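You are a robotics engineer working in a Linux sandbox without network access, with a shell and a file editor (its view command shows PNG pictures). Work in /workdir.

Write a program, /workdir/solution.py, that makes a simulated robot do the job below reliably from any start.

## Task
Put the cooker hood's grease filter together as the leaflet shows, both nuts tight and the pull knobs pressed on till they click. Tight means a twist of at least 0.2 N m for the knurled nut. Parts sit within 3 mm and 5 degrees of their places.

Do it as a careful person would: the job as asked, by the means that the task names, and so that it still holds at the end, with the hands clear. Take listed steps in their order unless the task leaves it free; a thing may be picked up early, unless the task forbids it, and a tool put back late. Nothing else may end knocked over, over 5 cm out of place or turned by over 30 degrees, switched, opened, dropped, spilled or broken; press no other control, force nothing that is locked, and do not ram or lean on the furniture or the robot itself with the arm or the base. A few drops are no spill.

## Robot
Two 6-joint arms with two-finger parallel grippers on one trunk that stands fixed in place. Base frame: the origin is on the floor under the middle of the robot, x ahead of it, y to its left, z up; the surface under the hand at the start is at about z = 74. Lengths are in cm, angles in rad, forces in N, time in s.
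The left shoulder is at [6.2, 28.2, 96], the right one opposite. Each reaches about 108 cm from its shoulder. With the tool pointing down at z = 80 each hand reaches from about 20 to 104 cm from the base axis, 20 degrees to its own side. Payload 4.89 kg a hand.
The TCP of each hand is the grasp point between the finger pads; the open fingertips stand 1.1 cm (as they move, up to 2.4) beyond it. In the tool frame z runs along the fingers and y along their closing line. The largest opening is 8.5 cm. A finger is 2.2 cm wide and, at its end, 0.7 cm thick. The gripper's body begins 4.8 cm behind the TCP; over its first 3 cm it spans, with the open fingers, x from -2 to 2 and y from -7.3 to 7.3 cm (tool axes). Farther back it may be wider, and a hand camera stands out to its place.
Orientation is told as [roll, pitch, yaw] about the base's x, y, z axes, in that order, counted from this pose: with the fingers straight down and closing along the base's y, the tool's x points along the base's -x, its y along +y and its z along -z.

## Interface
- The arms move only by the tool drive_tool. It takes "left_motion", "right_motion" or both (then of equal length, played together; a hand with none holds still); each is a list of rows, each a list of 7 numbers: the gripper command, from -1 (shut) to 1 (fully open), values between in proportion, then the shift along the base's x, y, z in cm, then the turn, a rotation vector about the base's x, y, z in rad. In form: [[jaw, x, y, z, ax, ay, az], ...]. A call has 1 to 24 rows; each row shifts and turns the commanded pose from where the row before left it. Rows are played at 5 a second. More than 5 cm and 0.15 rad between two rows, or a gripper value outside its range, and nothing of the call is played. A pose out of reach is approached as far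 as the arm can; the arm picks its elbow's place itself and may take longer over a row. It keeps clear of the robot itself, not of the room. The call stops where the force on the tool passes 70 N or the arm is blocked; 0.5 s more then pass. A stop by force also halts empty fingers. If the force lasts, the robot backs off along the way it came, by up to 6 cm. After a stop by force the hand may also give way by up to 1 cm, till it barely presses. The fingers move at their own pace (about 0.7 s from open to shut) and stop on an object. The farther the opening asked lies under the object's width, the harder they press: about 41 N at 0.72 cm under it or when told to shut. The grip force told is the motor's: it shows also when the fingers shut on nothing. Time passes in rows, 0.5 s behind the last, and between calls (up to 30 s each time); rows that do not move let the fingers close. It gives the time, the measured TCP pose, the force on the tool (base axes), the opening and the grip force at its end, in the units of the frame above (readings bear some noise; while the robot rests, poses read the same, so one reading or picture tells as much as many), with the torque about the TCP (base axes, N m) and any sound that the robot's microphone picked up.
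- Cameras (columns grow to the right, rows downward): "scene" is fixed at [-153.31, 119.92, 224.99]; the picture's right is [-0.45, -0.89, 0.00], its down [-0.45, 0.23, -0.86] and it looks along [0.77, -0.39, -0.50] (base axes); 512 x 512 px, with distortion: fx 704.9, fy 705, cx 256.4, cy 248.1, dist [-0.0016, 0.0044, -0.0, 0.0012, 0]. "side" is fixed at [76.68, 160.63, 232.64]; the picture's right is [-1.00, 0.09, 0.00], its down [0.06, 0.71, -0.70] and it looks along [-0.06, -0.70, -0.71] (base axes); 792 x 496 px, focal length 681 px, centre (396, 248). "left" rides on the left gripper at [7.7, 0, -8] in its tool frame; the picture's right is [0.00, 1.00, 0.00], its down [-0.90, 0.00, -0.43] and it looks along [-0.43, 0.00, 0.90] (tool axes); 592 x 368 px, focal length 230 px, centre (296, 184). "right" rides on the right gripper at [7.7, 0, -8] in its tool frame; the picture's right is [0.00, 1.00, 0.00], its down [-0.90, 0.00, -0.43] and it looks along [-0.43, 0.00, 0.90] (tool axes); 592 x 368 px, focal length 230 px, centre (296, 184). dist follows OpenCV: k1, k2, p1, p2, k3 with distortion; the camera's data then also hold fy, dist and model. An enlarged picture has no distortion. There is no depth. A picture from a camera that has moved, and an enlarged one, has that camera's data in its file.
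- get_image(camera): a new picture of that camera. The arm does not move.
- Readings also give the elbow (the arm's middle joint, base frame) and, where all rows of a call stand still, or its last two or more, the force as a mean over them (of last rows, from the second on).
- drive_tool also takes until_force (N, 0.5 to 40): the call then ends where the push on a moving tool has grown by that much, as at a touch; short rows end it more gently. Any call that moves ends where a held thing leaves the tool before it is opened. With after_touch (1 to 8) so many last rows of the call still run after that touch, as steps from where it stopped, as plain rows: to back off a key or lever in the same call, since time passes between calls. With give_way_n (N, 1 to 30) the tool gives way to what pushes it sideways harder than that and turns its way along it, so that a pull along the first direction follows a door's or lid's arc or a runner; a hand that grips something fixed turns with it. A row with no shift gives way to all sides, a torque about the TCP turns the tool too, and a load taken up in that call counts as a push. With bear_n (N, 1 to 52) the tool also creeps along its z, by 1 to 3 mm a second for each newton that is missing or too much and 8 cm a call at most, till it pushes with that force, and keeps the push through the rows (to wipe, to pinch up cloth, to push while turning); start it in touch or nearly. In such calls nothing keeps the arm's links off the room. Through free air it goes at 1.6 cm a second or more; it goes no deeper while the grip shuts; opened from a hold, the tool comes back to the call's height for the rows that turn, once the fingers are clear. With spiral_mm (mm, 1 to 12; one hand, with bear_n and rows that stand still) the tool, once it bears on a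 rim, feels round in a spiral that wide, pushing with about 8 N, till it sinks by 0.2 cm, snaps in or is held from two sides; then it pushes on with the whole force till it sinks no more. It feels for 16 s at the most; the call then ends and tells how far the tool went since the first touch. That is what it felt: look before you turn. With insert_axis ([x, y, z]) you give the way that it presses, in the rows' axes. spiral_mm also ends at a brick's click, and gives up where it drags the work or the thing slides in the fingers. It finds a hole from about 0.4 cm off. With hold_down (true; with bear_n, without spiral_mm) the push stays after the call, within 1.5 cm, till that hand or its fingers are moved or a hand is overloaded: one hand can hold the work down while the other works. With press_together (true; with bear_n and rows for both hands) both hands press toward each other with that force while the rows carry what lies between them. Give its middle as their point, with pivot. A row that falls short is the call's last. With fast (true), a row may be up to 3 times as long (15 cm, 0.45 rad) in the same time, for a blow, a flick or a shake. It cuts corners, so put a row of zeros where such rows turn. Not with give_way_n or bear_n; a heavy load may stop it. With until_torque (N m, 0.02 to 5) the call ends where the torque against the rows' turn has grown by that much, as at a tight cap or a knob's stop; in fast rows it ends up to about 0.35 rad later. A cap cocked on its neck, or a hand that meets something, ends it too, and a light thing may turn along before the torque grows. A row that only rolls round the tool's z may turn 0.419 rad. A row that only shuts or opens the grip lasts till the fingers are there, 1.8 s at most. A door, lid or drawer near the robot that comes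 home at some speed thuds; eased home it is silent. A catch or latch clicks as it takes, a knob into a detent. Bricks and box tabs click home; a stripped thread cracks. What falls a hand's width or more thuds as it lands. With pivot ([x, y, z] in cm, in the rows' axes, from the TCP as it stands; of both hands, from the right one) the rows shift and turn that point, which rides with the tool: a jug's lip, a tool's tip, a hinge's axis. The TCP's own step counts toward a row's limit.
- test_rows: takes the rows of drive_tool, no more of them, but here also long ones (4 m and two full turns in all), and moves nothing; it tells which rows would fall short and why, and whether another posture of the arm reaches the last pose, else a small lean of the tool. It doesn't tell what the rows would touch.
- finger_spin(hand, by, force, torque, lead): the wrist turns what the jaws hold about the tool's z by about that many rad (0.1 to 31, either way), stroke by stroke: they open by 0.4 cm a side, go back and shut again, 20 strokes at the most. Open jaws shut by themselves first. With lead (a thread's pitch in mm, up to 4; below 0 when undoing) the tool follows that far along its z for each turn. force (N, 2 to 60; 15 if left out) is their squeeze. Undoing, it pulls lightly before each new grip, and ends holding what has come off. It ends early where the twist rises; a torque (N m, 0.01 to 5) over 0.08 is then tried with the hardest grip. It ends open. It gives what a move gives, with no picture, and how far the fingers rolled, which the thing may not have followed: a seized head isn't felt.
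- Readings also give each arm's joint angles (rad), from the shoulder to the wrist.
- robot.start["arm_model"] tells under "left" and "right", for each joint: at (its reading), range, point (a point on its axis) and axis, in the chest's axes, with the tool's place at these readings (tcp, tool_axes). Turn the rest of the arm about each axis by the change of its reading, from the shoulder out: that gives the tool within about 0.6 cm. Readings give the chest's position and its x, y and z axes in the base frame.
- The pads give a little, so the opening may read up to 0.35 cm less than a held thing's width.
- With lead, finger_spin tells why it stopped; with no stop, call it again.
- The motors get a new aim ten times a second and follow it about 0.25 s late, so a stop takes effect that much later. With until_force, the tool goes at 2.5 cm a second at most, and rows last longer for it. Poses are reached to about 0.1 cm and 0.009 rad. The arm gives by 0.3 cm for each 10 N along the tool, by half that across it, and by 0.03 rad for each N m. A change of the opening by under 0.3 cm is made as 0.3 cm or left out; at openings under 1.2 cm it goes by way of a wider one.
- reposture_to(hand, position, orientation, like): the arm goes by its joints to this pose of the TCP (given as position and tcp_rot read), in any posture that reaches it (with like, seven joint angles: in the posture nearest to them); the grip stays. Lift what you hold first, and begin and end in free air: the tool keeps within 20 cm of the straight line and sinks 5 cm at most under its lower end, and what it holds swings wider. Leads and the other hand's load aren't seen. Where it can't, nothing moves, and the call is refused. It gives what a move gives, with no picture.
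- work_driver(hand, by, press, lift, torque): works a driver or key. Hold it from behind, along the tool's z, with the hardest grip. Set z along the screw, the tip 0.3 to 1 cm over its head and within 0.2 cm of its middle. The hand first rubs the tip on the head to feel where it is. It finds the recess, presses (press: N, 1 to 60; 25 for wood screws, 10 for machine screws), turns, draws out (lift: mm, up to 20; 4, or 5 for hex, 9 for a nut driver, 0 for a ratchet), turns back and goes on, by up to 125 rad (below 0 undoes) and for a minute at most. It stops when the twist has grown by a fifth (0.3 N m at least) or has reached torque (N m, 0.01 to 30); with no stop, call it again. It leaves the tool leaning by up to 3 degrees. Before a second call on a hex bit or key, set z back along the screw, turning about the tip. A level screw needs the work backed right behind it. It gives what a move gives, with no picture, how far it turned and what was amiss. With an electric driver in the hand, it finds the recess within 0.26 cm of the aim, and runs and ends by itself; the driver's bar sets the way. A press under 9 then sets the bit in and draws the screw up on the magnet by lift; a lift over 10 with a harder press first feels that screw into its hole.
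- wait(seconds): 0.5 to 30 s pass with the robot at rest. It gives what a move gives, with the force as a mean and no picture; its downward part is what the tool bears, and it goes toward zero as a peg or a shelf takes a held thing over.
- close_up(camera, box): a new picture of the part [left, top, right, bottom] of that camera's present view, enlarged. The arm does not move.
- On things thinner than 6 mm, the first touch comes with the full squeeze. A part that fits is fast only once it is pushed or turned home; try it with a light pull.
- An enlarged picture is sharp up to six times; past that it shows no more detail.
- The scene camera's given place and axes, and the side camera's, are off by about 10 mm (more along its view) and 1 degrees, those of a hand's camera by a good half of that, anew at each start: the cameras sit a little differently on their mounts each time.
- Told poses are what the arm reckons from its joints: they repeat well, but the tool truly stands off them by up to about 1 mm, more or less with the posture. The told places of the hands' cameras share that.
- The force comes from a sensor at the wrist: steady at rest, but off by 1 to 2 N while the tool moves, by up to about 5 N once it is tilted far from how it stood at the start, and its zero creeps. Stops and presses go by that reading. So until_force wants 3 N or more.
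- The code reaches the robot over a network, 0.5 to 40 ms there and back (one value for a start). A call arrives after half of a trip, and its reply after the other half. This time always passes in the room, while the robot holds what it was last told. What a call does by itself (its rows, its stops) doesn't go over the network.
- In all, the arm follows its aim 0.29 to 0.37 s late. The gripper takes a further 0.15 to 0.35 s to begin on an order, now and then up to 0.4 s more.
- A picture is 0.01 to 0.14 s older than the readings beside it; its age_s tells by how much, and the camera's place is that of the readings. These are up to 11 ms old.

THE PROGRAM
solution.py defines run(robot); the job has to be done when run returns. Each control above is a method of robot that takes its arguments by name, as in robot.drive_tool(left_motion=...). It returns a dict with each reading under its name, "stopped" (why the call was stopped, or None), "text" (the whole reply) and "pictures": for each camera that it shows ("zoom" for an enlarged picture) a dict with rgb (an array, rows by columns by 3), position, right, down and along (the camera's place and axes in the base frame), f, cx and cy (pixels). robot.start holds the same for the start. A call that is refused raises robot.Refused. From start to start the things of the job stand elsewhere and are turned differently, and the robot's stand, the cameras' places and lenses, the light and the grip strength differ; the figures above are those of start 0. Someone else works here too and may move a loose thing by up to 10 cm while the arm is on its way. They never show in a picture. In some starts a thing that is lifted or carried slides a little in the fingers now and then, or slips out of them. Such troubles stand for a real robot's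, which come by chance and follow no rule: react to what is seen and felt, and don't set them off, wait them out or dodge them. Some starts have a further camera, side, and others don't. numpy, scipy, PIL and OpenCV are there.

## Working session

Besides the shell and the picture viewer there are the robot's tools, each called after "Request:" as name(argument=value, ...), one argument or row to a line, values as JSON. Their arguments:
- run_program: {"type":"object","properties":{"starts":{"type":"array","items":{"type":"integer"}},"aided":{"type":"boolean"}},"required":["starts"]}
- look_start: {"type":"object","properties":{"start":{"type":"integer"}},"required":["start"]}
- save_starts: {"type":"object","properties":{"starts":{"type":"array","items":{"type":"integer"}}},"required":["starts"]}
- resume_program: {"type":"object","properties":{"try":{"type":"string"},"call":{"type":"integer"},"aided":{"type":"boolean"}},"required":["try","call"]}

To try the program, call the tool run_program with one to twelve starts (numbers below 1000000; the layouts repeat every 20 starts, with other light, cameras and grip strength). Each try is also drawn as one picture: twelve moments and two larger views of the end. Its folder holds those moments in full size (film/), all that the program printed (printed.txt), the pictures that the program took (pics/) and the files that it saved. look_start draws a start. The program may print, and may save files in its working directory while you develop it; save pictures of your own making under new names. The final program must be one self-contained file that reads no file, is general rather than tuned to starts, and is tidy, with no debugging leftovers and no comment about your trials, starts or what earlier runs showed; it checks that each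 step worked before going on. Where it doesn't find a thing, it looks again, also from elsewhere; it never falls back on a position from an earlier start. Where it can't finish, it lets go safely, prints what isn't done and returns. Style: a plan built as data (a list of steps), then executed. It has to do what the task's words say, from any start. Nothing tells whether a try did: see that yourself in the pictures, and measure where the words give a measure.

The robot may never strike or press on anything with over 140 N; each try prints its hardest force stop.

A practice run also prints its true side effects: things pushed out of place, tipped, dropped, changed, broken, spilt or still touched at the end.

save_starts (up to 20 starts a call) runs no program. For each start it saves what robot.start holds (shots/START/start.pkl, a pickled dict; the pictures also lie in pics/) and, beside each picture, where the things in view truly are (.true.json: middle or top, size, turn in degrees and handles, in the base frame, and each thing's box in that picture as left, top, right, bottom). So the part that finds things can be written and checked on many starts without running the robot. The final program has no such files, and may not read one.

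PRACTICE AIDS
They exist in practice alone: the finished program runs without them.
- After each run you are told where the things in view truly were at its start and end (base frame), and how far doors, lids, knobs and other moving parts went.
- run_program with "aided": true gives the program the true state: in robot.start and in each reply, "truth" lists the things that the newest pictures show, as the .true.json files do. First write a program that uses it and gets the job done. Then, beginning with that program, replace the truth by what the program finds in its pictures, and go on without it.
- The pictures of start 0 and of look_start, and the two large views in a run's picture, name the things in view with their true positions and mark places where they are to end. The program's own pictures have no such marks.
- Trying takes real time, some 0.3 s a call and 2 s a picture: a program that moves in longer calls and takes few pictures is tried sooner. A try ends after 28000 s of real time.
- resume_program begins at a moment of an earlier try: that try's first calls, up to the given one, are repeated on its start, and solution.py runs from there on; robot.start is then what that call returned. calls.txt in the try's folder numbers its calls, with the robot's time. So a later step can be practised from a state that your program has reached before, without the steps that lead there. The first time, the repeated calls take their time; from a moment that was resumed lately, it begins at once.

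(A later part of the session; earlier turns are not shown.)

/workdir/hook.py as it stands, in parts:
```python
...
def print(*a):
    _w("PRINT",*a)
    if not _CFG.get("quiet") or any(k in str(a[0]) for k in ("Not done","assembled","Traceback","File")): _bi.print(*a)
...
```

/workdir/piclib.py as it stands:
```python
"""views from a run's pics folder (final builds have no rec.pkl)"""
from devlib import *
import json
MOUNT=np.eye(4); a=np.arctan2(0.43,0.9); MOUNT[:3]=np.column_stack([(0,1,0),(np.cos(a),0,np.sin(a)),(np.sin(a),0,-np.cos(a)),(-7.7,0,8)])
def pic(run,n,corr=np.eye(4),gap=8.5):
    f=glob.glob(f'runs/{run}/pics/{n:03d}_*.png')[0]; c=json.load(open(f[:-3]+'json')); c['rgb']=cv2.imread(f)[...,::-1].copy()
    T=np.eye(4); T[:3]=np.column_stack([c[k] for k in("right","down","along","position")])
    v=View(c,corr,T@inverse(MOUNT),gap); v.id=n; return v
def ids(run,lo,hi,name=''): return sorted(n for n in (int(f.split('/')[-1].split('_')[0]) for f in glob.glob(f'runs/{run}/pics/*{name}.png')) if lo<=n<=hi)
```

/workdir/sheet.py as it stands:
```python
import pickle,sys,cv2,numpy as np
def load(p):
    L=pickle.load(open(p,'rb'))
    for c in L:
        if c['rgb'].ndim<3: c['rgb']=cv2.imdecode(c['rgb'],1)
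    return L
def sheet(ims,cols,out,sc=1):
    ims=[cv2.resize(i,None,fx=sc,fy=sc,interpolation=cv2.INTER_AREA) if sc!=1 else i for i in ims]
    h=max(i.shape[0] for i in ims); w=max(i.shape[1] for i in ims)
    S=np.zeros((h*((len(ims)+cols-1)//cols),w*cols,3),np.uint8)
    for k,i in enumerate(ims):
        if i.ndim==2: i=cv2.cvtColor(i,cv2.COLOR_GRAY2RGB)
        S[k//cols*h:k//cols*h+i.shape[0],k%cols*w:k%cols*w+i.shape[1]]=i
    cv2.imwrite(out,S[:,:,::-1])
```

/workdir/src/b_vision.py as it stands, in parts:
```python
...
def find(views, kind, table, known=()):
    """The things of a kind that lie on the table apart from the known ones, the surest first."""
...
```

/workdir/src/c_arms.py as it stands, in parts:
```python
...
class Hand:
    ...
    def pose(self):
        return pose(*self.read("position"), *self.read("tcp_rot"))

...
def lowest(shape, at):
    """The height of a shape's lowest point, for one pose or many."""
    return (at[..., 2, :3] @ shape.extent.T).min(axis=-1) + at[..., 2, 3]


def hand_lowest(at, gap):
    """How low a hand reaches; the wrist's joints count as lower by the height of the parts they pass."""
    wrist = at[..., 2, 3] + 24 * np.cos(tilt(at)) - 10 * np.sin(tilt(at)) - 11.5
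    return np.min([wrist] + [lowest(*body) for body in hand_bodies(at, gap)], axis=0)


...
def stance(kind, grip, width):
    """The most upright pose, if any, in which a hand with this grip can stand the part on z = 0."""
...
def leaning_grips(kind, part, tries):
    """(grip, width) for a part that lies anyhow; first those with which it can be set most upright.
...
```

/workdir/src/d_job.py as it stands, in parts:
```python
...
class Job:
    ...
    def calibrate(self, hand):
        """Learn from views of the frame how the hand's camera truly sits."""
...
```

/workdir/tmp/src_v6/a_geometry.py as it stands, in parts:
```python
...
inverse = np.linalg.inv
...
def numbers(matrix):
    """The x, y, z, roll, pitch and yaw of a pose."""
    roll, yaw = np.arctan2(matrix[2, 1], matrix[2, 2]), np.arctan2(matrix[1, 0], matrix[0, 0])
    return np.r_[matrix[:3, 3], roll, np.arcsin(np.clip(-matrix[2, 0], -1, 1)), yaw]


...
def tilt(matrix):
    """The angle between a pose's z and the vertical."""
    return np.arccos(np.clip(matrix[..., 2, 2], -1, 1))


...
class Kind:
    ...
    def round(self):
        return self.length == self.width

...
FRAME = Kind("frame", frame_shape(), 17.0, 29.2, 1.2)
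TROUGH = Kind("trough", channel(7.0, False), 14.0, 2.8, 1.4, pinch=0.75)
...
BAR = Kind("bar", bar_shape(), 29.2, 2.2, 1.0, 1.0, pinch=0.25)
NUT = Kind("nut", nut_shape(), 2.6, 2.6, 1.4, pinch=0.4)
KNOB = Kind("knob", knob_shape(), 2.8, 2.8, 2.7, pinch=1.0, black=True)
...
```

```bash
cd /workdir; cat t22.py; cat build.py; cat hook.py; sed -n 60,244p src/a_geometry.py
```

```text
from devlib import *
def resting(kind,roll,pitch=0,yaw=0.3):
    at=pose(roll=roll,pitch=pitch,yaw=yaw); return pose(70,-20,74-lowest(kind.shape,at))@at
for kind in (NUT,KNOB,TROUGH,BAR):
  for name,roll,yaw in (('flipped',np.pi,0.3),('side',np.pi/2,0.3),('side',np.pi/2,1.7),('side',np.pi/2,-1.5),('upright',0,0.3)):
    part=resting(kind,roll,0,yaw); t=time.process_time(); G=leaning_grips(kind,part,0); ok=[]
    for g,w in G:
        grasp=part@inverse(g)
        if any(hand_lowest(grasp,w+o)>74.1 for o in (1.6,.9,.45)):
            st=stance(kind,g,w); h=st@inverse(g); ok.append((round(float(tilt(st)),2),round(float(hand_lowest(h,w+1.0)),2),round(float(hand_lowest(h,w)),2)))
    print(kind.name,name,yaw,len(G),len(ok),'invalid',sum(o[1]<0 for o in ok),ok[:3],'%.1fs'%(time.process_time()-t))
"""build.py final | build.py "{'drop':0.5,'quiet':1}" """
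import glob,sys
s=''.join(open(f).read() for f in sorted(glob.glob('/workdir/src/[a-z]_*.py')))
if 'final' not in sys.argv: s+=open('/workdir/hook.py').read().replace('__CFG__',sys.argv[1] if len(sys.argv)>1 else '{}')
compile(s,'solution.py','exec'); open('/workdir/solution.py','w').write(s); print(len(s.split('\n')),'lines')


# ======== DEV HOOK ========
import pickle as _pk, traceback as _tb, sys as _sys, time as _time, builtins as _bi, resource as _res
_CFG=__CFG__
_LOG=[]; _F=open("dev.txt","w"); _N=[0]; _JOB=[]
def _w(*a): _F.write(" ".join(str(x) for x in a)+"\n"); _F.flush()
def _r(a,n=2): return np.round(np.asarray(a,float),n).tolist()
def print(*a):
    _w("PRINT",*a)
    if not _CFG.get("quiet") or any(k in str(a[0]) for k in ("Not done","assembled","Traceback","File")): _bi.print(*a)
class _Rec:
    def __init__(s,robot):
        s._r=robot; s.start=robot.start; s.Refused=robot.Refused; _LOG.append(("start",{},s._pack(robot.start)))
        s._rng=np.random.default_rng(int(robot.start["pictures"]["scene"]["rgb"].sum()) if "scene" in robot.start.get("pictures",{}) else int(robot.start["t"]*10)); s._drop=None; s._last=-9; s._count=0
    def _pack(s,r):
        r=dict(r); P={}
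        for k,c in r.get("pictures",{}).items():
            if k not in("scene","side"):
                cv2.imwrite("p%d.png"%len(_LOG),c["rgb"][...,::-1]); P[k]=dict(c,rgb=None)
        r["pictures"]=P; return r
    def _inject(s,k,who):
        """dev only: let go of a carried part to practise the recovery"""
        h="left" if "left_motion" in k else "right"; hand=_JOB[0].hands[h=="right"]; rows=k[h+"_motion"]
        if "close_on" in who:
            s._drop=None; p=_CFG.get("drop",0); step=len(_JOB[0].done)
            if "pick" in who and s._last!=step and s._rng.random()<(p[_JOB[0].plan[step].kind.name] if isinstance(p,dict) else p):
                s._drop=s._rng.choice([0,1,2,3,4],p=_CFG.get("modes",[.35,.25,.15,.1,.15])); s._seen=0
        if s._drop is None or not hand.holding or "insert" not in who: return None
        mode=s._drop; s._seen+=1
        if mode in(0,1,4) and s._seen==1: at=int(s._rng.integers(2,max(3,len(rows)-2))) if mode!=1 else len(rows)-1
        elif mode==2 and s._seen==2: at=int(s._rng.integers(0,len(rows)))
        elif mode==3 and "feel" in who: at=0
        else: return None
        s._drop=None; s._last=len(_JOB[0].done); jaw=(hand.gap+1.2)/4.25-1
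        new=[list(r) for r in rows[:at+3]]
        for r in new[at:]: r[0]=jaw
        if mode==4:
            ax=np.zeros(3); ax[int(s._rng.integers(2)) if hand.holding.round else 0]=s._rng.choice([-1,1])*0.14; ax=(hand.pose[:3,:3]@ax).tolist()
            up=[[-1,0,0,2.5,*ax]]+[[-1,0,0,0,*ax]]*int(s._rng.integers(2,6))
            s._r.drive_tool(**{h+"_motion":[list(r) for r in rows[:at]]}); new=up+[[jaw,0,0,0,0,0,0]]*4
        s._r.drive_tool(**{h+"_motion":new[:24]})
        r=dict(s._r.drive_tool(**{h+"_motion":[[jaw,0,0,1.5,0,0,0]]*2+[[-1,0,0,0,0,0,0]]*4})); r["stopped"]="INJECTED the held thing left the tool"
        _w("DROP mode",mode,"row",at,"of",len(rows)); return r
    def __getattr__(s,name):
        def call(**k):
            f=_sys._getframe(1); who=[]
            while f and len(who)<7: who.append(f.f_code.co_name); f=f.f_back
            r=(name=="drive_tool" and _JOB and s._inject(k,who)) or getattr(s._r,name)(**k)
            _LOG.append((name,k,s._pack(r))); _N[0]=len(_LOG)-1
            for c in r.get("pictures",{}).values(): c["id"]=_N[0]
            h=k.get("hand") or ("left" if "left_motion" in k else "right")
            if name=="test_rows": _w(_N[0],"test",h,r["text"][:90])
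            elif name not in("get_image","close_up"):
                extra={a:b for a,b in r.items() if not a.startswith(("left","right","chest","stopped","head")) and a not in("text","pictures","truth","t","stopped")}
                _w(_N[0],"t=%.0f"%r["t"],"<".join(who[1:5]),h[0],_r(r[h+"_position"]),_r(r[h+"_tcp_rot"],3),"gap",r[h+"_finger_gap"],"F",r[h+"_ft_force"],"M",r[h+"_moment"],(r["stopped"] or "")[:110],extra or "","")
            return r
        return call
_View=View
class View(_View):
    def __init__(s,p,*a): _View.__init__(s,p,*a); s.id=p.get("id")
_KINDS={k.name:k for k in list(globals().values()) if isinstance(k,Kind)}
_nm=lambda sh:[k.name for k in _KINDS.values() if k.shape is sh][0]
_vs=lambda views:[(v.id,v.camera,v.hand,v.gap) for v in views]
_fit=fit; _FITS=[]; _STRAYS=[]
def fit(views,shape,start,spans,slack=(0,)*6,blockers=()):
    at,sup=_fit(views,shape,start,spans,slack,blockers); who=_sys._getframe(1).f_code.co_name
    if who not in("find","guesses"):
        _FITS.append((who,_nm(shape),_vs(views),start,at,sup,spans,slack,[(_nm(a),b) for a,b in blockers]))
        _w("   fit#%d"%(len(_FITS)-1),who,_nm(shape),"sup %.2f"%sup,"d",_r(numbers(inverse(start)@at),3),"at",_r(numbers(at),3))
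    return at,sup
def _wrap(name):
    orig=getattr(Stray,name)
    def new(s,*a):
        t=_time.process_time(); s.results=[]; r=orig(s,*a); _STRAYS.append((name,s.kind.name,_vs(s.views),[(_nm(x),b) for x,b in s.known],a,r))
        _w("STRAY#%d"%(len(_STRAYS)-1),name,s.kind.name,len(s.views),"views %.0fs"%(_time.process_time()-t),None if r is None else _r(numbers(r)),"at",_r(a[0],1),[_r(x[:2],3) for x in sorted(s.results,key=lambda g:-g[0]*g[1])[:6:2]])
        _save(); return r
    setattr(Stray,name,new)
_wrap("pinpoint")
_gs=Stray.guesses
def _guesses(s,c): g=list(_gs(s,c)); s.results+=g; return g
Stray.guesses=_guesses
_cal=calibrate
def calibrate(*a):
    r=_cal(*a); _w("CAL",_r(numbers(r[0]),3),_r(numbers(r[1]),3),r[2]); return r
_find=find
def find(v,k,*a):
    r=_find(v,k,*a); _w("FIND",k.name,[_r(numbers(x)[[0,1,5]]) for x in r]); return r
_perform=Job.perform; _init=Job.__init__
def _dump(job,step): _w("STEP",step.name,"call",_N[0],"mem",_res.getrusage(0).ru_maxrss//1000,"cpu %.0f"%_time.process_time()); return _perform(job,step)
def _new(job,*a): _init(job,*a); _JOB.append(job)
Job.perform=_dump; Job.__init__=_new
def _save(): _pk.dump((_LOG,_FITS,_STRAYS),open("rec.pkl","wb"))
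def _tumble(job,kind,a,b,axis):
    part=min((at for k,at in job.loose if k is kind),key=lambda at:at[0,3]); hand=job.nearest_hands(part)[0]; job.use(hand)
    for hgt,turn in itertools.product((0.7,1.0,1.3),np.arange(-3,4)*0.5 if kind.round else (0,np.pi)):
        x,y,z,_,_,yaw=numbers(part); p=pose(x,y,hand.table,yaw=turn+(0 if kind.round else yaw))
        g=p@pose(0,0,kind.middle[2]+hgt,0,a if axis==1 else 0)@pose(z=fingertip(kind.width)-1.1)
        op=abs(numbers(g)[5])<1.7 and job.opening(hand,part,g,kind.width)
        if op and hand.reaches(raised(g,7),g): break
    else: return _w("PRINT no tumble grip")
    hand.open_to(op); job.travel(hand,g@pose(z=4)); hand.feel(g,stride=0.3); job.close_on(hand,kind,part,inverse(g)@p,kind.width); hand.move(raised(hand.pose,3),stride=0.6)
    lean=pose(pitch=b) if axis==1 else pose(roll=b); st=lean@hand.grip
    low=min(lowest(kind.shape,st),hand_lowest(lean,kind.width+2)); st=pose(*-placed(st,kind.middle)[:2],0.4-low)@st
    for at,_ in itertools.islice(job.spots(hand,st),300):
        t=at@inverse(hand.grip)
        if hand.reaches(raised(t,7),t): job.travel(hand,t); job.release(hand,1.5); return
    _w("PRINT no tumble spot")
def _scenario(robot):
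    global ATTEMPTS; ATTEMPTS=2
    job=Job(robot,make_plan()); persist(robot,"survey",job.survey,job.let_go)
    def tidy():
        for _ in range(6):
            askew=[(k,at) for k,at in job.loose if not job.lies_ready(k,at)]
            if not askew:
                if job.missing(): raise Trouble("missing")
                return
            job.put_right(*askew[0])
        raise Trouble("still askew")
    for name,*what in _CFG["scenario"]:
        kind=_KINDS[name]; _w("STEP",name,what,_N[0])
        try:
            if what[0]=="drag":
                part=min((at for k,at in job.loose if k is kind),key=lambda at:at[0,3]); _w("PRINT from",_r(numbers(part))); _w("PRINT to",_r(job.drag(kind,part)))
            else: _tumble(job,kind,*what)
        except Trouble as t: _w("PRINT",t)
        job.tries=0; job.take_stock(); ok=persist(robot,name,tidy,job.take_stock); print(name,what,ok,job.tries)
        if not ok: break
    job.withdraw()
_plain=run
def _nuttest(robot):
    _plain(robot); job=_JOB[0]
    def truth(hand,at,name="knurled nut"):
        t=robot.get_image(camera=hand.name).get("truth") or []
        return min(((np.hypot(*(x["centre"][:2]-at[:2,3])),x["yaw"],x["foot_top_z"]) for x in t if x["name"]==name),default=(0,0,0))[1:]
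    _bi.print([(round(r["fingers rolled"],1),k["torque"],(r["stopped"] or "")[-12:]) for n,k,r in _LOG if n=="finger_spin"])
    for step in job.plan[12:14]:
        at=job.frame@step.seat; hand=job.regrip(step,at); out=[truth(hand,at),truth(hand,at,"clamp bar")]
        for tq in (.25,.25,-.2,-.25,-.3):
            hand.call("finger_spin",hand=hand.name,by=1.0*np.sign(tq),lead=1.0*np.sign(tq),torque=abs(tq)); out.append((tq,hand.reading["fingers rolled"],truth(hand,at)[0]))
        job.release(hand,1.0); _bi.print(out)
    job.withdraw()
def _resume(robot):
    job=Job(robot,make_plan()); n,cl,cr,fl,fr=_CFG["resume"]
    for hand,c,f in zip(job.hands,(cl,cr),(fl,fr)): hand.correction,hand.table,hand.calibrated=pose(*c),f[2],True; hand.jaw=-1.0 if hand.gap<0.5 else 1.0
    job.frame=pose(*fr); job.done=job.plan[:n]; job.take_stock()
    for step in job.plan[n:]:
        if not persist(robot,step.name,lambda:job.perform(step),job.take_stock): break
    job.withdraw(); print("assembled" if len(job.done)==len(job.plan) else "Not done")
_fl=find_leaflet
def find_leaflet(*a):
    r=_fl(*a); _w("FIND leaflet",None if r is None else _r(numbers(r)[[0,1,5]])); return r
_run=_resume if "resume" in _CFG else _scenario if "scenario" in _CFG else _nuttest if "nuttest" in _CFG else run
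def run(robot):
    try: _run(_Rec(robot))
    except Exception: print(_tb.format_exc()[-1200:])
    finally: _save()
    """The angle between a pose's z and the vertical."""
    return np.arccos(np.clip(matrix[..., 2, 2], -1, 1))


# ----------------------------------------------------------------------------------------- shapes

def prism(section, axis, start, end):
    """Corners and edges of a polygon drawn out along an axis."""
    count = len(section)
    near, far = (np.insert(np.array(section, float), axis, at, axis=1) for at in (start, end))
    edges = [(ring[i], ring[(i + 1) % count]) for ring in (near, far) for i in range(count)]
    return np.vstack([near, far]), edges + list(zip(near, far))


def box(x0, x1, y0, y1, z0, z1):
    return prism([(x0, y0), (x1, y0), (x1, y1), (x0, y1)], 2, z0, z1)


def turned(x, y, *profile):
    """Corners and edges of a round body with the given (radius, height) rings."""
    count = 48 if profile[0][0] > 0.5 else 16
    angles = np.linspace(0, 2 * np.pi, count, endpoint=False)
    rings = [np.c_[x + r * np.cos(angles), y + r * np.sin(angles), np.full(count, z)]
             for r, z in profile]
    return np.vstack(rings), [(ring[i - 1], ring[i]) for ring in rings for i in range(count)]


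def outline(body):
    """The edges of a body without its bulk."""
    return None, body[1]


def bulk(body):
    """The bulk of a body without its edges."""
    return body[0], []


class Shape:
    """Convex bodies, and points along the edges that a camera may see."""

    def __init__(self, bodies, density=3.0):
        self.corners = [corners for corners, _ in bodies if corners is not None]
        self.hulls = [np.unique(ConvexHull(c).equations.round(5), axis=0) for c in self.corners]
        points, pieces = [], []
        for start, end in itertools.chain(*(edges for _, edges in bodies)):
            count = max(1, round(density * np.sqrt(norm(end - start))))
            points += [start + (end - start) * (i + 0.5) / count for i in range(count)]
            pieces += [(end - start) / count] * count
        self.points, self.pieces = np.reshape(points, (-1, 3)), np.reshape(pieces, (-1, 3))
        self.tangents = self.pieces / norm(self.pieces, axis=1, keepdims=True)
        self.extent = np.vstack(self.corners)
        self.radius = norm(self.extent, axis=1).max()

    def hides(self, points, eye):
        """Which points (in the shape's axes) it hides from an eye."""
        hidden = np.zeros(len(points), bool)
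        for hull in self.hulls:
            outside = points @ hull[:, :3].T + hull[:, 3] + 0.012
            slope = (eye - points) @ hull[:, :3].T + 1e-12
            share = -outside / slope
            enter = np.where(slope < 0, share, 0).max(axis=1).clip(0)
            leave = np.where(slope > 0, share, 1).min(axis=1).clip(None, 1)
            hidden |= enter < leave
        return hidden

    def clearance(self, points):
        """How far the nearest of the points (in the shape's axes) stays outside it, at least."""
        return min((points @ hull[:, :3].T + hull[:, 3]).max(axis=1).min() for hull in self.hulls)


def channel(half, upturned):
    """A U-section along x with bevelled corners."""
    side = [(1.34, 0.0), (1.4, 0.06), (1.4, 1.4), (1.2, 1.4), (1.2, 0.2)]
    web, wall = [side[0], side[1], (1.4, 0.2)], [side[1], side[2], side[3], (1.2, 0.06)]

    def mirrored(points):
        return [(-y, z) for y, z in reversed(points)]

    def drawn(section):
        return prism([(y, 1.4 - z if upturned else z) for y, z in section], 0, -half, half)

    bodies = [bulk(drawn(section)) for section in (web + mirrored(web), wall, mirrored(wall))]
    return Shape([outline(drawn(side + mirrored(side)))] + bodies, density=7.0)


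def frame_shape():
    def tooth(y, foot, shoulder, crown, top, x0, x1):
        return prism([(y - foot, 0), (y + foot, 0), (y + foot, shoulder), (y + crown, top),
                      (y - crown, top), (y - foot, shoulder)], 0, x0, x1)

    bodies = []
    for s in (-1, 1):
        wall = [(s * 8.08, 0), (s * 8.48, 0), (s * 8.48, 2.01), (s * 8.27, 2.01), (s * 8.08, 1.8)]
        bodies += [box(s * 5.64, s * 8.48, -14.58, 14.58, 0, 0.37),
                   box(-5.64, 5.64, s * 12.52, s * 14.58, 0, 0.37),
                   prism(wall, 1, -14.58, 14.58),
                   box(-1.16, 1.16, s * 12.52, s * 14.58, 0, 2.42),
                   turned(0, s * STUD_Y, (0.3, 2.42), (0.2, STUD_TOP))]
        for y in range(-12, 13, 4):
            bodies.append(tooth(y, 0.525, 1.22, 0.295, 1.57, s * 5.82, s * 7.09))
            bodies.append(tooth(y, 1.12, 1.99, 0.84, 2.3, s * 7.09, s * 7.94) if abs(y) < 12
                          else box(s * 7.09, s * 7.94, y - 1.07, y + 1.07, 0, 1.53))
    return Shape(bodies, density=3.5)


def bar_shape():
    pins = [turned(s * PIN_X, 0, (0.4, 1.0), (0.4, 1.87), (0.24, PIN_TOP)) for s in (-1, 1)]
    holes = [outline(turned(s * STUD_Y, 0, (0.37, 1.0))) for s in (-1, 1)]
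    return Shape([box(-14.6, 14.6, -1.1, 1.1, 0, 1.0)] + pins + holes, density=6.0)


def nut_shape():
    rings = [(0.33, 0), (0.8, 0), (1.3, 0.42), (1.3, 1.25), (1.16, 1.4), (0.33, 1.4)]
    bodies = [turned(0, 0, (0.8, 0), (0.8, 0.3)), turned(0, 0, (0.8, 0.25), *rings[2:5])]
    return Shape([outline(turned(0, 0, *rings))] + [bulk(body) for body in bodies])


def knob_shape():
    return Shape([turned(0, 0, (1.4, 1.5), (1.4, 2.5), (1.11, KNOB_TOP)), turned(0, 0, (0.9, 0), (0.9, 1.5))])


def fingertip(gap):
    """How far the fingertips stand beyond the TCP at an opening."""
    return np.sqrt(5.715 ** 2 - (gap / 2 - 0.55) ** 2) - 3.28


@lru_cache(maxsize=None)
def gripper_shape(gap):
    """The hand about its TCP, with z up, y along the closing line and the camera towards -x."""
    half, tip = gap / 2, -fingertip(gap)
    bodies = [box(-2.0, 2.0, -3.0, 3.0, 4.8, 7.0), box(-3.8, 3.8, -4.3, 4.3, 7.0, 15.0),
              box(3.8, 5.6, -1.5, 1.5, 8.6, 12.0), turned(0, 0, (4.6, 15.0), (5.5, 30.0))]
    for s in (-1, 1):
        knuckle = [(half, tip + 3.8), (half + 1.3, tip + 3.0), (half + 3.1, tip + 4.4),
                   (half + 3.1, tip + 5.4), (half, tip + 5.4)]
        inner = [(half, tip + 4.2), (half + 1.3, tip + 4.2), (2.2, 7.5), (0.6, 7.5)]
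        outer = [(half + 1.8, tip + 4.5), (half + 3.1, tip + 4.4), (6.9, 6.8), (6.9, 8.0), (4.0, 8.0)]
        bodies += [box(-1.1, 1.1, s * half, s * (half + 0.7), tip, tip + 3.8),
                   box(-1.1, 1.1, s * half, s * (half + 1.25), tip + 1.0, tip + 3.8),
                   *(prism([(s * y, z) for y, z in section], 0, -thick, thick)
                     for section, thick in ((knuckle, 1.3), (inner, 2.0), (outer, 1.4)))]
    return Shape([bulk(body) for body in bodies])


TABLE = 74.0                            # roughly; the calibration measures it
STUD_Y, STUD_TOP = 13.5, 4.9            # in the frame's axes
PIN_X, PIN_TOP = 6.0, 2.0               # in the bar's axes
KNOB_TOP = 2.8
CAMERA_CASE = Shape([bulk(box(-9.8, -3.8, -2.5, 2.5, 7.0, 12.0))])


@dataclass(frozen=True, eq=False)
class Kind:
    name: str
    shape: Shape
    length: float
    width: float
    top: float                          # height of its body's upper face
    thickness: float = 1.4              # of its body, without pins or neck
    pinch: float = 0.0                  # height of the fingertips over its underside when gripped
    black: bool = False

    @property
    def round(self):
        return self.length == self.width

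    @property
    def face(self):
        """The height at which it seems to lie when seen from above; a trough is hollow."""
        return self.top - 0.3 * (self is TROUGH)

    @property
    def middle(self):
        """The middle of its bulk, without pins or neck."""
        return np.array([0, 0, self.top - self.thickness / 2])


FRAME = Kind("frame", frame_shape(), 17.0, 29.2, 1.2)
TROUGH = Kind("trough", channel(7.0, False), 14.0, 2.8, 1.4, pinch=0.75)
BAFFLE = Kind("baffle", channel(8.0, True), 16.0, 2.8, 1.4, pinch=0.7, black=True)
BAR = Kind("bar", bar_shape(), 29.2, 2.2, 1.0, 1.0, pinch=0.25)
NUT = Kind("nut", nut_shape(), 2.6, 2.6, 1.4, pinch=0.4)
KNOB = Kind("knob", knob_shape(), 2.8, 2.8, 2.7, pinch=1.0, black=True)
LEAFLET = Kind("leaflet", Shape([prism([(-1.2, 0), (13.1, 26.5), (17.8, 0)], 1, -21.0, 21.0)],
                                density=8.0), 2.4, 42.0, 0.0)
```

```bash
cd /workdir; ls runs | tail -20; sed -n 425,500p runs/035_start131/calls.txt | cut -c1-230; cat runs/035_start131/printed.txt; cat t17.py
```

```text
032_start107
032_start109
032_start117
032_start119
033_start102
034_start120
034_start122
034_start124
034_start125
034_start128
034_start130
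034_start132
034_start135
035_start131
035_start133
035_start134
035_start136
035_start137
035_start138
036_start131
425 771.9 s drive_tool
426 771.9 s get_image
427 771.9 s close_up
428 772.1 s test_rows
429 774.3 s drive_tool
430 777.7 s drive_tool
431 777.7 s get_image
432 778.7 s drive_tool
433 781.5 s drive_tool
434 781.5 s get_image
435 781.5 s close_up
436 782.6 s drive_tool
437 784.8 s drive_tool
438 787.0 s drive_tool
439 789.0 s drive_tool
440 790.2 s drive_tool
441 793.0 s drive_tool
442 795.6 s drive_tool
443 795.6 s test_rows
444 797.4 s drive_tool
445 797.4 s get_image
446 797.4 s test_rows
447 799.2 s drive_tool
448 799.2 s get_image
449 799.2 s test_rows
450 801.0 s drive_tool
451 801.0 s get_image
452 804.0 s drive_tool
453 804.0 s test_rows
454 805.8 s drive_tool
455 805.8 s get_image
456 805.9 s test_rows
457 807.6 s drive_tool
458 807.7 s get_image
459 807.7 s test_rows
460 809.5 s drive_tool
461 809.5 s get_image
462 812.5 s drive_tool
463 812.5 s test_rows
464 815.5 s drive_tool
465 815.5 s get_image
466 815.5 s test_rows
467 817.5 s drive_tool
468 817.5 s get_image
469 817.5 s test_rows
470 819.3 s drive_tool
471 819.3 s get_image
472 819.4 s test_rows
473 822.5 s drive_tool
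474 822.5 s get_image
475 822.5 s test_rows
476 824.7 s drive_tool
477 824.7 s get_image
478 825.9 s drive_tool
479 825.9 s test_rows
480 828.9 s drive_tool
481 828.9 s get_image
482 829.0 s test_rows
483 831.0 s drive_tool
484 831.0 s get_image
485 831.0 s test_rows
486 832.8 s drive_tool
487 832.8 s get_image
488 832.8 s test_rows
489 835.8 s drive_tool
490 835.8 s get_image
491 835.8 s test_rows
492 838.0 s drive_tool
493 838.0 s get_image
494 843.0 s drive_tool
495 843.0 s get_image
496 843.0 s test_rows
497 847.2 s drive_tool
498 847.2 s get_image
499 847.2 s close_up
500 847.2 s test_rows
second nut tight: the nut slipped out of the fingers
second nut tight: the right hand was stopped in row 17 (right hand): the force on the tool passed its limit at 144 N (the readings are from after the stop); the commanded pose is now the measured one
the right hand was stopped in row 10 (right hand): the force on the tool passed its limit at 159 N (the readings are from after the stop); the commanded pose is now the measured one
The filter is assembled.
from piclib import *
R='032_start102'
first=[pic(R,n) for n in ids(R,6,24)]
frame=find(first,FRAME,74.0)[0]
cl,fl,w=calibrate([pic(R,n) for n in ids(R,30,55,'zoom')],frame); print(numbers(cl),numbers(fl),w)
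cr,fr,w=calibrate([pic(R,n) for n in ids(R,62,87,'zoom')],fl); print(numbers(cr),numbers(fr),w)
for v in first: v.correct(cl if v.id<15 else cr)
table=(fl[2,3]+fr[2,3])/2
L=find(first,LEAFLET,table,[(FRAME,fr)]); print('leaflet',[numbers(x) for x in L])
print('knobs',[numbers(x) for x in find(first,KNOB,table,[(FRAME,fr),(LEAFLET,L[0])])])
pickle.dump((cl,cr,fl,fr,L[0],table),open('tmp/cal102.pkl','wb'))
later=[pic(R,n,cl,1.0) for n in ids(R,580,633,'left')]+[pic(R,n,cr) for n in ids(R,580,632,'right')]
print('knobs later',[numbers(x) for x in find(later,KNOB,table,[(FRAME,fr),(LEAFLET,L[0])])])
for v in later: print(v.id,v.hand[:3,3],[numbers(x)[:2] for x in candidates(v,KNOB,table)])
ims=[draw(v,[(LEAFLET.shape,L[0])])[::-1,::-1] for v in first[1:3]+first[4:6]+[pic(R,n,cr) for n in (637,641,648,656,657)]]
cv2.imwrite('tmp/m.png',np.vstack([np.hstack([cv2.resize(x,(592,368)) for x in ims[i:i+3]]) for i in (0,3,6)])[...,::-1])
```

```bash
cd /workdir; cat > t23.py <<'E'
from devlib import *
def resting(kind,roll,pitch=0,yaw=0.3):
    at=pose(roll=roll,pitch=pitch,yaw=yaw); return pose(70,-20,74-lowest(kind.shape,at))@at
for kind in (NUT,KNOB,TROUGH,BAR):
  for name,roll,pitch,yaw in (('flipped',np.pi,0,0.3),('flipped',np.pi+.02,.02,1.3),('side',np.pi/2,0,0.3),('side',np.pi/2,0,1.7)):
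    part=resting(kind,roll,pitch,yaw); G=leaning_grips(kind,part,0); ok=[]
    for g,w in G:
        grasp=part@inverse(g)
        if any(hand_lowest(grasp,w+o)>74.1 for o in (1.6,.9,.45)):
            ok.append([None if (s:=stance(kind,g,w+d)) is None else round(float(tilt(s)),2) for d in (0,-.1,-.2,-.35)])
    print(kind.name,name,yaw,len(G),len(ok),'None with gap',sum(None in o for o in ok),ok[:4])
E
cat devlib.py | head -20; time python3 t23.py; ls runs/036_start131; cat runs/036_start131/printed.txt | head; tail -30 runs/036_start131/dev.txt | cut -c1-250
```

```text
import pickle,sys,cv2,numpy as np,glob,time
from sheet import load,sheet
import types
M=types.ModuleType('M'); sys.modules['M']=M
exec(compile(''.join(open(f).read() for f in sorted(glob.glob('/workdir/src/[a-z]_*.py'))),'main','exec'),M.__dict__)
from M import *
np.set_printoptions(precision=3,suppress=True,linewidth=160)
def mkview(c,corr=np.eye(4)): return View(c,corr,pose(*c['tcp'],*c['rot']),c['gap'])
NAMES={'filter frame':FRAME,'grease trough':TROUGH,'baffle':BAFFLE,'clamp bar':BAR,'knurled nut':NUT,'pull knob':KNOB}
def truth(things):
    out=[]
    for t in things:
        k=NAMES.get(t['name'])
        if k: out.append((k,pose(*t['centre'][:2],74,yaw=np.radians(t['yaw']+(0 if k is BAR else 90)))))
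    return out
def draw(view,items,sc=1,blockers=(),mask=True):
    im=cv2.resize(view.rgb.astype(np.uint8),None,fx=sc,fy=sc,interpolation=cv2.INTER_CUBIC)
    if mask:
        m=cv2.resize(view.open,None,fx=sc,fy=sc,interpolation=cv2.INTER_NEAREST); e=m-cv2.erode(m,np.ones((3,3))); im[e>0]=(0,128,255)
    for shape,at,*col in items:
nut flipped 0.3 1070 690 None with gap 0 [[1.74, 1.84, 1.84, 1.84], [1.74, 1.84, 1.84, 1.84], [1.74, 1.84, 1.84, 1.84], [1.74, 1.84, 1.84, 1.84]]
nut flipped 1.3 963 591 None with gap 0 [[1.51, 1.51, 1.51, 1.51], [1.77, 1.77, 1.87, 1.87], [1.72, 1.72, 1.72, 1.72], [1.72, 1.72, 1.72, 1.82]]
nut side 0.3 324 108 None with gap 0 [[0.37, 0.37, 0.37, 0.47], [0.27, 0.27, 0.27, 0.27], [0.27, 0.27, 0.27, 0.37], [0.37, 0.37, 0.37, 0.47]]
nut side 1.7 162 54 None with gap 0 [[0.37, 0.37, 0.37, 0.47], [0.27, 0.27, 0.27, 0.27], [0.27, 0.27, 0.27, 0.37], [0.37, 0.37, 0.37, 0.37]]
knob flipped 0.3 1080 780 None with gap 0 [[1.74, 1.74, 1.74, 1.74], [1.74, 1.74, 1.74, 1.74], [1.74, 1.74, 1.74, 1.74], [1.74, 1.74, 1.74, 1.74]]
knob flipped 1.3 972 678 None with gap 0 [[1.72, 1.72, 1.72, 1.72], [1.71, 1.71, 1.71, 1.71], [1.77, 1.77, 1.77, 1.77], [1.72, 1.72, 1.72, 1.72]]
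knob side 0.3 324 108 None with gap 0 [[0.0, 0.0, 0.0, 0.0], [0.17, 0.17, 0.17, 0.17], [0.0, 0.0, 0.0, 0.0], [0.17, 0.17, 0.17, 0.17]]
knob side 1.7 162 54 None with gap 0 [[0.0, 0.0, 0.0, 0.0], [0.17, 0.17, 0.17, 0.17], [0.0, 0.0, 0.0, 0.0], [0.17, 0.17, 0.17, 0.17]]
trough flipped 0.3 180 115 None with gap 0 [[1.2, 1.2, 1.2, 1.2], [1.2, 1.2, 1.2, 1.2], [1.24, 1.24, 1.24, 1.24], [1.24, 1.24, 1.24, 1.24]]
trough flipped 1.3 360 258 None with gap 0 [[1.16, 1.16, 1.16, 1.16], [1.16, 1.16, 1.16, 1.16], [1.22, 1.22, 1.22, 1.22], [1.18, 1.18, 1.18, 1.18]]
trough side 0.3 225 225 None with gap 0 [[0.78, 0.78, 0.78, 0.78], [0.78, 0.78, 0.78, 0.78], [0.78, 0.78, 0.78, 0.78], [0.78, 0.78, 0.78, 0.78]]
trough side 1.7 450 450 None with gap 0 [[0.78, 0.78, 0.78, 0.78], [0.78, 0.78, 0.78, 0.78], [0.78, 0.78, 0.78, 0.78], [0.78, 0.78, 0.78, 0.78]]
bar flipped 0.3 180 180 None with gap 0 [[2.34, 2.34, 2.34, 2.34], [2.34, 2.34, 2.34, 2.34], [2.34, 2.34, 2.34, 2.34], [2.34, 2.34, 2.34, 2.34]]
bar flipped 1.3 360 360 None with gap 0 [[2.34, 2.34, 2.34, 2.34], [2.34, 2.34, 2.34, 2.34], [2.34, 2.34, 2.34, 2.34], [2.23, 2.23, 2.23, 2.23]]
bar side 0.3 225 195 None with gap 0 [[0.77, 0.77, 0.77, 0.77], [0.78, 0.78, 0.78, 0.78], [0.79, 0.79, 0.79, 0.79], [0.79, 0.79, 0.79, 0.79]]
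bar side 1.7 450 390 None with gap 0 [[0.77, 0.77, 0.77, 0.77], [0.77, 0.77, 0.77, 0.77], [0.78, 0.78, 0.78, 0.78], [0.79, 0.79, 0.79, 0.79]]
calls.txt
film
film.png
pics
printed.txt
solution.py
{'stopped': 'stopped in row 17 (right hand): the force on the tool passed its limit at 144 N (the readings are from after the stop); the commanded pose is now the measured one', 't': 894.0, 'right_position': [54.88, -11.23, 81.48], 'right_tcp_rot': [-0.855, -1.29, 0.743], 'right_ft_force': [2.0, 0.3, -7.9], 'right_moment': [-0.06, -0.68, 0.02], 'right_finger_gap': 2.61, 'right_grip_force': 47.7, 'right_joint angles': [0.607, 1.096, 0.0, 2.049, 4.472, 2.293, -0.051], 'right_elbow': [36.6, -19.8, 115.41], "right joints allow a turn about the tool's z of": [2.967, -2.967]}
no side
real	0m9.843s
user	0m9.846s
sys	0m0.082s
tail: cannot open 'runs/036_start131/dev.txt' for reading: No such file or directory
```

```bash
cd /workdir; cat piclib.py; ls runs/035_start131/pics | grep png | head -60 | tr '\n' ' '; echo; ls runs/035_start131/pics | grep png | awk -F_ '$1>=420 && $1<=560' | tr '\n' ' '
```

```text
"""views from a run's pics folder (final builds have no rec.pkl)"""
from devlib import *
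import json
MOUNT=np.eye(4); a=np.arctan2(0.43,0.9); MOUNT[:3]=np.column_stack([(0,1,0),(np.cos(a),0,np.sin(a)),(np.sin(a),0,-np.cos(a)),(-7.7,0,8)])
def pic(run,n,corr=np.eye(4),gap=8.5):
    f=glob.glob(f'runs/{run}/pics/{n:03d}_*.png')[0]; c=json.load(open(f[:-3]+'json')); c['rgb']=cv2.imread(f)[...,::-1].copy()
    T=np.eye(4); T[:3]=np.column_stack([c[k] for k in("right","down","along","position")])
    v=View(c,corr,T@inverse(MOUNT),gap); v.id=n; return v
def ids(run,lo,hi,name=''): return sorted(n for n in (int(f.split('/')[-1].split('_')[0]) for f in glob.glob(f'runs/{run}/pics/*{name}.png')) if lo<=n<=hi)
000_left.png 000_right.png 000_scene.png 006_left.png 009_left.png 012_left.png 017_right.png 020_right.png 024_right.png 028_left.png 032_left.png 033_zoom.png 036_left.png 037_zoom.png 040_left.png 041_zoom.png 045_left.png 046_zoom.png 049_left.png 050_zoom.png 053_left.png 054_zoom.png 059_right.png 063_right.png 064_zoom.png 067_right.png 068_zoom.png 071_right.png 072_zoom.png 076_right.png 077_zoom.png 080_right.png 081_zoom.png 084_right.png 085_zoom.png 093_left.png 097_left.png 098_zoom.png 103_left.png 104_zoom.png 106_left.png 107_zoom.png 116_left.png 117_zoom.png 121_left.png 125_left.png 126_zoom.png 131_left.png 132_zoom.png 134_left.png 135_zoom.png 144_left.png 145_zoom.png 149_left.png 153_left.png 154_zoom.png 158_left.png 159_zoom.png 162_left.png 163_zoom.png 
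422_left.png 423_zoom.png 433_left.png 434_zoom.png 441_right.png 444_right.png 445_zoom.png 449_right.png 450_zoom.png 452_right.png 453_zoom.png 470_right.png 471_zoom.png 476_right.png 479_right.png 480_zoom.png 490_left.png 493_left.png 496_left.png 500_right.png 503_right.png 506_right.png 510_left.png 513_left.png 517_left.png 520_left.png 523_left.png 527_right.png 530_right.png 533_right.png 536_right.png 539_right.png 541_right.png 544_right.png 545_zoom.png 548_right.png 549_zoom.png 552_right.png 553_zoom.png 556_right.png 557_zoom.png 560_right.png 
```

```bash
cd /workdir; cat > t24.py <<'E'
from piclib import *
R='035_start131'
first=[pic(R,n) for n in ids(R,6,24)]
frame=find(first,FRAME,74.0)[0]
cl,fl,w=calibrate([pic(R,n) for n in ids(R,30,55,'zoom')],frame); print(w)
cr,fr,w=calibrate([pic(R,n) for n in ids(R,62,87,'zoom')],fl); print(w)
print(repr({'resume':(13,*[np.round(numbers(x),5).tolist() for x in (cl,cr,fl,fr)])}))
ims=[cv2.resize(cv2.imread(glob.glob(f'runs/{R}/pics/{n:03d}_*.png')[0]),(592,368)) for n in ids(R,545,566,'zoom')[:6]]
cv2.imwrite('tmp/m.png',np.vstack([np.hstack(ims[i:i+3]) for i in (0,3)]))
E
time python3 t24.py | tee tmp/t24.out
```

```text
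0.056840510436730565
0.050617929888165276
{'resume': (13, [0.48474, 0.37961, 0.85997, 0.00831, -0.00238, -0.00431], [0.18753, -0.48632, 0.04095, -0.00343, -0.00256, -0.01151], [68.85537, 6.51781, 74.0363, 0.0, 0.0, -0.14577], [68.96274, 6.51938, 74.04069, 0.0, 0.0, -0.14481])}
real	0m16.223s
user	0m26.483s
sys	0m0.314s
```

View /workdir/tmp/m.png

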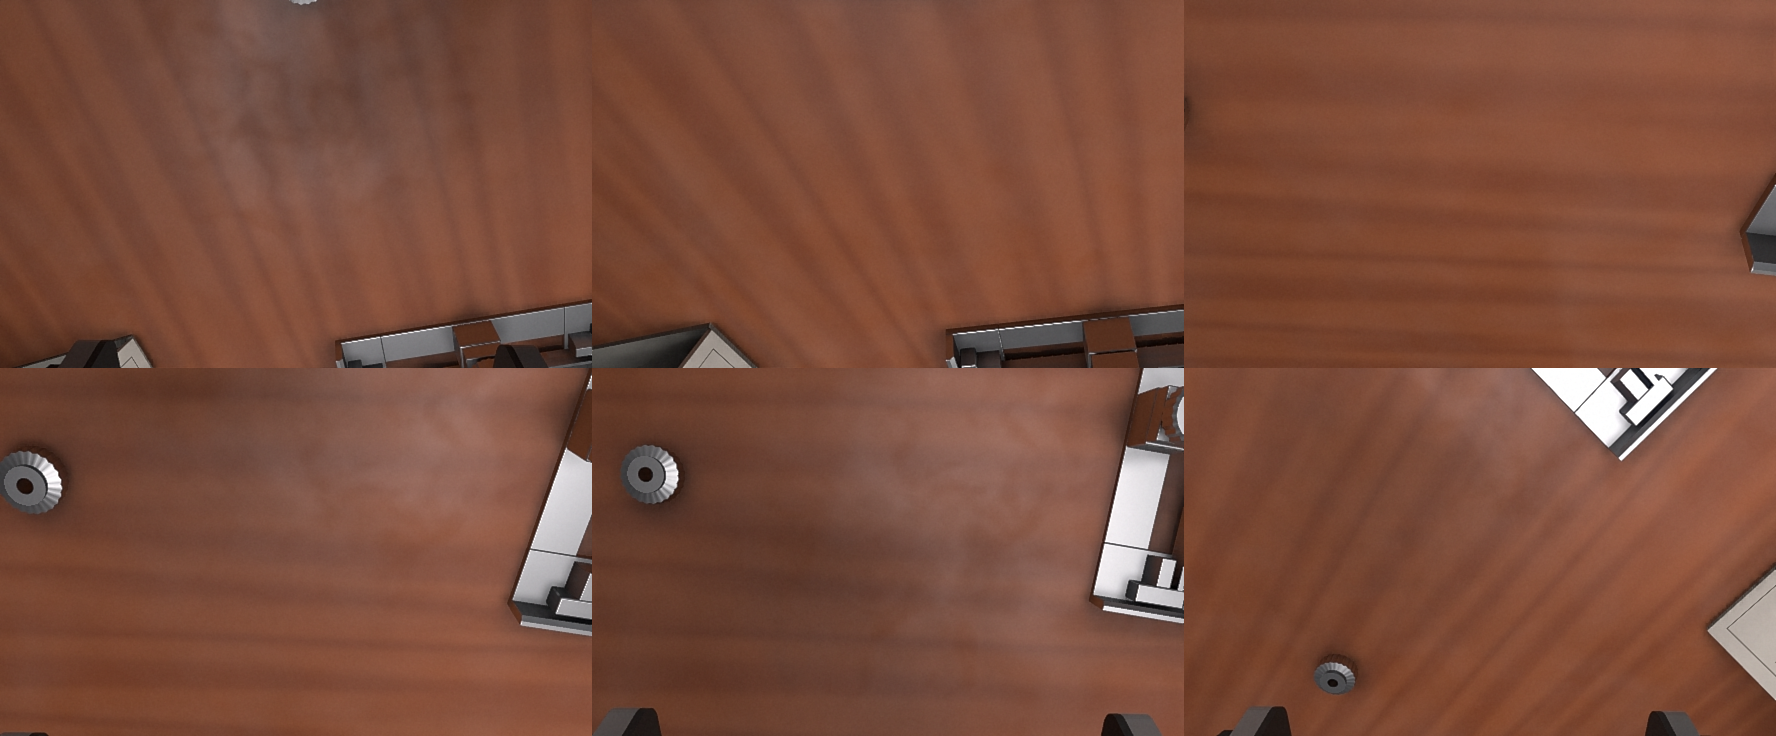

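```bash
cd /workdir; python3 build.py "$(tail -1 tmp/t24.out)"
```

```text
1728 lines
```

Request:
resume_program(
  try="035_start131",
  call=441,
)

```text
start 131: the program ran to its end; ended at 1729 s after 495 calls; force stops 0; side effects: none; picture: runs/037_start131/film.png
truly, at the start (base frame, cm): filter frame middle [68.9, 6.6, 76.4], turned -98.0 degrees; grease trough middle [54.0, 28.0, 74.7], turned 94.0 degrees; grease trough middle [59.8, 39.2, 74.7], turned 150.0 degrees; grease trough middle [48.8, 48.2, 74.7], turned -167.0 degrees; grease trough middle [82.6, 34.3, 74.7], turned 90.0 degrees; grease trough middle [68.6, 55.3, 74.7], turned -109.0 degrees; grease trough middle [84.6, 46.1, 74.7], turned 164.0 degrees; baffle middle [55.3, -14.7, 74.7], turned -87.0 degrees; baffle middle [65.8, -43.3, 74.7], turned -75.0 degrees; baffle middle [57.0, -31.1, 74.7], turned -96.0 degrees; baffle middle [76.6, -20.3, 74.7], turned -70.0 degrees; baffle middle [56.1, -24.0, 74.7], turned 76.0 degrees; clamp bar middle [55.2, 7.5, 75.0], turned -89.0 degrees; knurled nut middle [75.4, -35.6, 74.7], turned 22.0 degrees; pull knob middle [67.9, 27.3, 75.4], turned 53.0 degrees; knurled nut middle [77.9, -30.0, 74.7], turned 173.0 degrees
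truly, at the end (base frame, cm): filter frame middle [68.7, 6.1, 76.4], turned -99.0 degrees; grease trough middle [70.3, 16.0, 75.1], turned 81.0 degrees; grease trough middle [69.1, 8.1, 75.1], turned 81.0 degrees; grease trough middle [67.9, 0.1, 75.1], turned -98.0 degrees; grease trough middle [69.6, 12.1, 75.1], turned 82.0 degrees; grease trough middle [67.3, -3.9, 75.1], turned -98.0 degrees; grease trough middle [68.5, 4.1, 75.1], turned 82.0 degrees; baffle middle [67.5, -1.9, 75.8], turned -98.0 degrees; baffle middle [69.9, 14.0, 75.8], turned -99.0 degrees; baffle middle [69.3, 10.0, 75.8], turned -98.0 degrees; baffle middle [68.1, 2.1, 75.8], turned -98.0 degrees; baffle middle [68.7, 6.1, 75.8], turned 82.0 degrees; clamp bar middle [68.6, 6.1, 77.5], turned -99.0 degrees; knurled nut middle [70.7, 19.4, 78.2], turned 29.0 degrees; pull knob middle [67.7, 0.2, 78.9], turned 39.0 degrees; knurled nut middle [66.7, -7.3, 78.2], turned 126.0 degrees
knob at +6: no knob is in sight
assembled
```

```bash
cd /workdir; grep -E "PRINT|STEP|STRAY|set_down|rearrange|FIND" runs/037_start131/dev.txt | cut -c1-240 | head -90
```

```text
FIND leaflet [88.77, 6.59, -0.04]
STRAY#0 pinpoint knob 6 views 7s [67.82, 27.19, 74.06, 0.0, 0.0, -0.95] at [67.8, 27.2, 76.1] [[0.274, 0.702], [0.274, 0.691], [0.269, 0.693]]
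STRAY#1 pinpoint knob 6 views 8s None at [69.2, -29.7, 74.4] [[0.113, 0.216], [0.106, 0.209], [0.104, 0.197]]
STRAY#2 pinpoint knob 6 views 5s None at [67.3, -3.6, 74.0] []
STRAY#3 pinpoint knob 6 views 5s None at [68.8, 6.3, 74.0] []
STRAY#4 pinpoint knob 6 views 5s None at [70.3, 16.2, 74.0] []
STRAY#5 pinpoint nut 6 views 7s [69.22, -29.73, 75.5, 3.13, 0.0, 2.56] at [69.2, -29.7, 74.7] [[0.348, 0.737], [0.342, 0.737], [0.339, 0.733]]
STEP second nut tight call 217 mem 366 cpu 141
219 t=1106 play<open_to<rearrange<put_right r [67.21, -26.46, 91.55] [0.005, -0.056, -1.0] gap 4.17 F [-0.5, -0.6, -1.3] M [0.1, -0.1, 0.01]   
220 t=1111 play<move<travel<rearrange r [66.3, -29.89, 80.12] [0.005, -0.594, 0.044] gap 4.17 F [-0.7, 0.1, -1.0] M [0.0, -0.2, -0.01]   
221 t=1114 play<feel<rearrange<put_right r [68.57, -29.73, 76.77] [0.005, -0.594, 0.044] gap 4.17 F [0.0, -0.1, -1.5] M [0.03, -0.16, 0.0]   
222 t=1116 play<open_to<close_on<rearrange r [68.59, -29.74, 76.76] [0.005, -0.595, 0.043] gap 2.54 F [0.3, -0.5, -1.1] M [0.05, -0.13, 0.02]   
223 t=1118 play<move<rearrange<put_right r [68.58, -29.75, 79.69] [0.005, -0.593, 0.044] gap 2.54 F [0.1, 0.1, -1.7] M [0.03, -0.12, -0.01]   
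225 t=1124 play<move<travel<set_down r [55.35, 3.66, 83.84] [-0.002, 0.586, -1.429] gap 2.54 F [-1.7, 1.0, 0.1] M [-0.15, -0.27, -0.12]   
226 t=1126 play<move<travel<set_down r [54.11, 6.86, 80.15] [0.002, 0.7, -1.571] gap 2.54 F [-2.2, 1.9, 0.1] M [-0.26, -0.28, -0.16]   
227 t=1130 play<feel<set_down<rearrange r [54.12, 6.88, 76.59] [0.004, 0.7, -1.571] gap 2.54 F [-1.9, 0.9, 1.7] M [-0.14, -0.3, -0.16]   
228 t=1132 play<open_to<release<set_down r [54.11, 6.83, 76.5] [0.004, 0.7, -1.571] gap 3.51 F [-2.4, 1.1, 0.5] M [-0.18, -0.32, -0.18]   
229 t=1134 play<move<release<set_down r [54.14, 3.98, 79.94] [0.004, 0.7, -1.571] gap 3.51 F [-1.4, 1.3, -0.4] M [-0.11, -0.21, -0.08]   
STRAY#6 pinpoint nut 6 views 8s [53.84, 7.58, 75.33, -1.57, -0.6, 0.03] at [54.5, 8.7, 74.0] [[0.115, 0.512], [0.052, 0.199], [0.044, 0.2]]
259 t=1174 play<open_to<rearrange<put_right l [52.36, 5.47, 91.72] [-0.004, -0.054, 0.998] gap 4.21 F [0.5, 0.4, 0.0] M [-0.07, 0.08, 0.02]   
260 t=1179 play<move<travel<rearrange l [53.6, 10.77, 83.32] [-0.002, -0.382, -1.426] gap 4.21 F [1.4, 1.1, 0.2] M [-0.13, 0.17, -0.03]   
261 t=1181 play<move<travel<rearrange l [53.74, 10.98, 80.45] [0.0, -0.402, -1.536] gap 4.21 F [1.0, 1.5, 0.4] M [-0.2, 0.13, -0.02]   
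262 t=1184 play<feel<rearrange<put_right l [53.72, 9.46, 76.81] [0.0, -0.401, -1.545] gap 4.21 F [1.5, 1.6, 0.5] M [-0.19, 0.19, -0.04]   
263 t=1187 play<open_to<close_on<rearrange l [53.71, 9.46, 76.81] [0.0, -0.401, -1.545] gap 2.61 F [1.4, 1.6, 0.3] M [-0.19, 0.2, -0.04]   
264 t=1188 play<move<rearrange<put_right l [53.69, 9.57, 79.85] [0.0, -0.401, -1.545] gap 2.61 F [1.4, 1.2, -0.6] M [-0.19, 0.16, -0.05]   
267 t=1193 play<move<travel<set_down l [56.4, -12.43, 80.02] [0.002, 0.798, -1.569] gap 2.61 F [-1.2, -1.0, -0.1] M [0.06, -0.11, -0.07]   
268 t=1198 play<feel<set_down<rearrange l [56.47, -12.45, 76.63] [0.002, 0.798, -1.569] gap 2.61 F [-0.9, -1.2, 0.6] M [0.03, -0.1, -0.04] stopped in row 19 (left hand): the force on the tool changed by as much as was asked; the commanded p
269 t=1200 play<open_to<release<set_down l [56.47, -12.45, 76.63] [0.002, 0.798, -1.569] gap 3.63 F [-1.3, -1.2, 0.6] M [0.05, -0.12, -0.07]   
270 t=1202 play<move<release<set_down l [56.41, -15.72, 79.79] [0.002, 0.796, -1.569] gap 3.63 F [-0.9, -0.5, 0.0] M [0.04, -0.08, -0.06]   
STRAY#7 pinpoint nut 6 views 7s [56.46, -12.01, 74.08, -0.0, -0.01, 0.63] at [56.5, -11.5, 74.0] [[0.199, 0.709], [0.196, 0.709], [0.169, 0.464]]
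STEP first nut tight call 333 mem 366 cpu 161
STEP knob at -6 call 357 mem 366 cpu 161
STEP knob at +6 call 387 mem 366 cpu 162
PRINT knob at +6: no knob is in sight
FIND leaflet [88.76, 6.58, -0.03]
STRAY#8 pinpoint knob 6 views 6s [71.72, 34.8, 74.07, 0.0, -0.0, 1.8] at [71.7, 34.8, 76.1] [[0.272, 0.674], [0.276, 0.642], [0.273, 0.642]]
STEP knob at +6 call 467 mem 375 cpu 196
PRINT assembled
```

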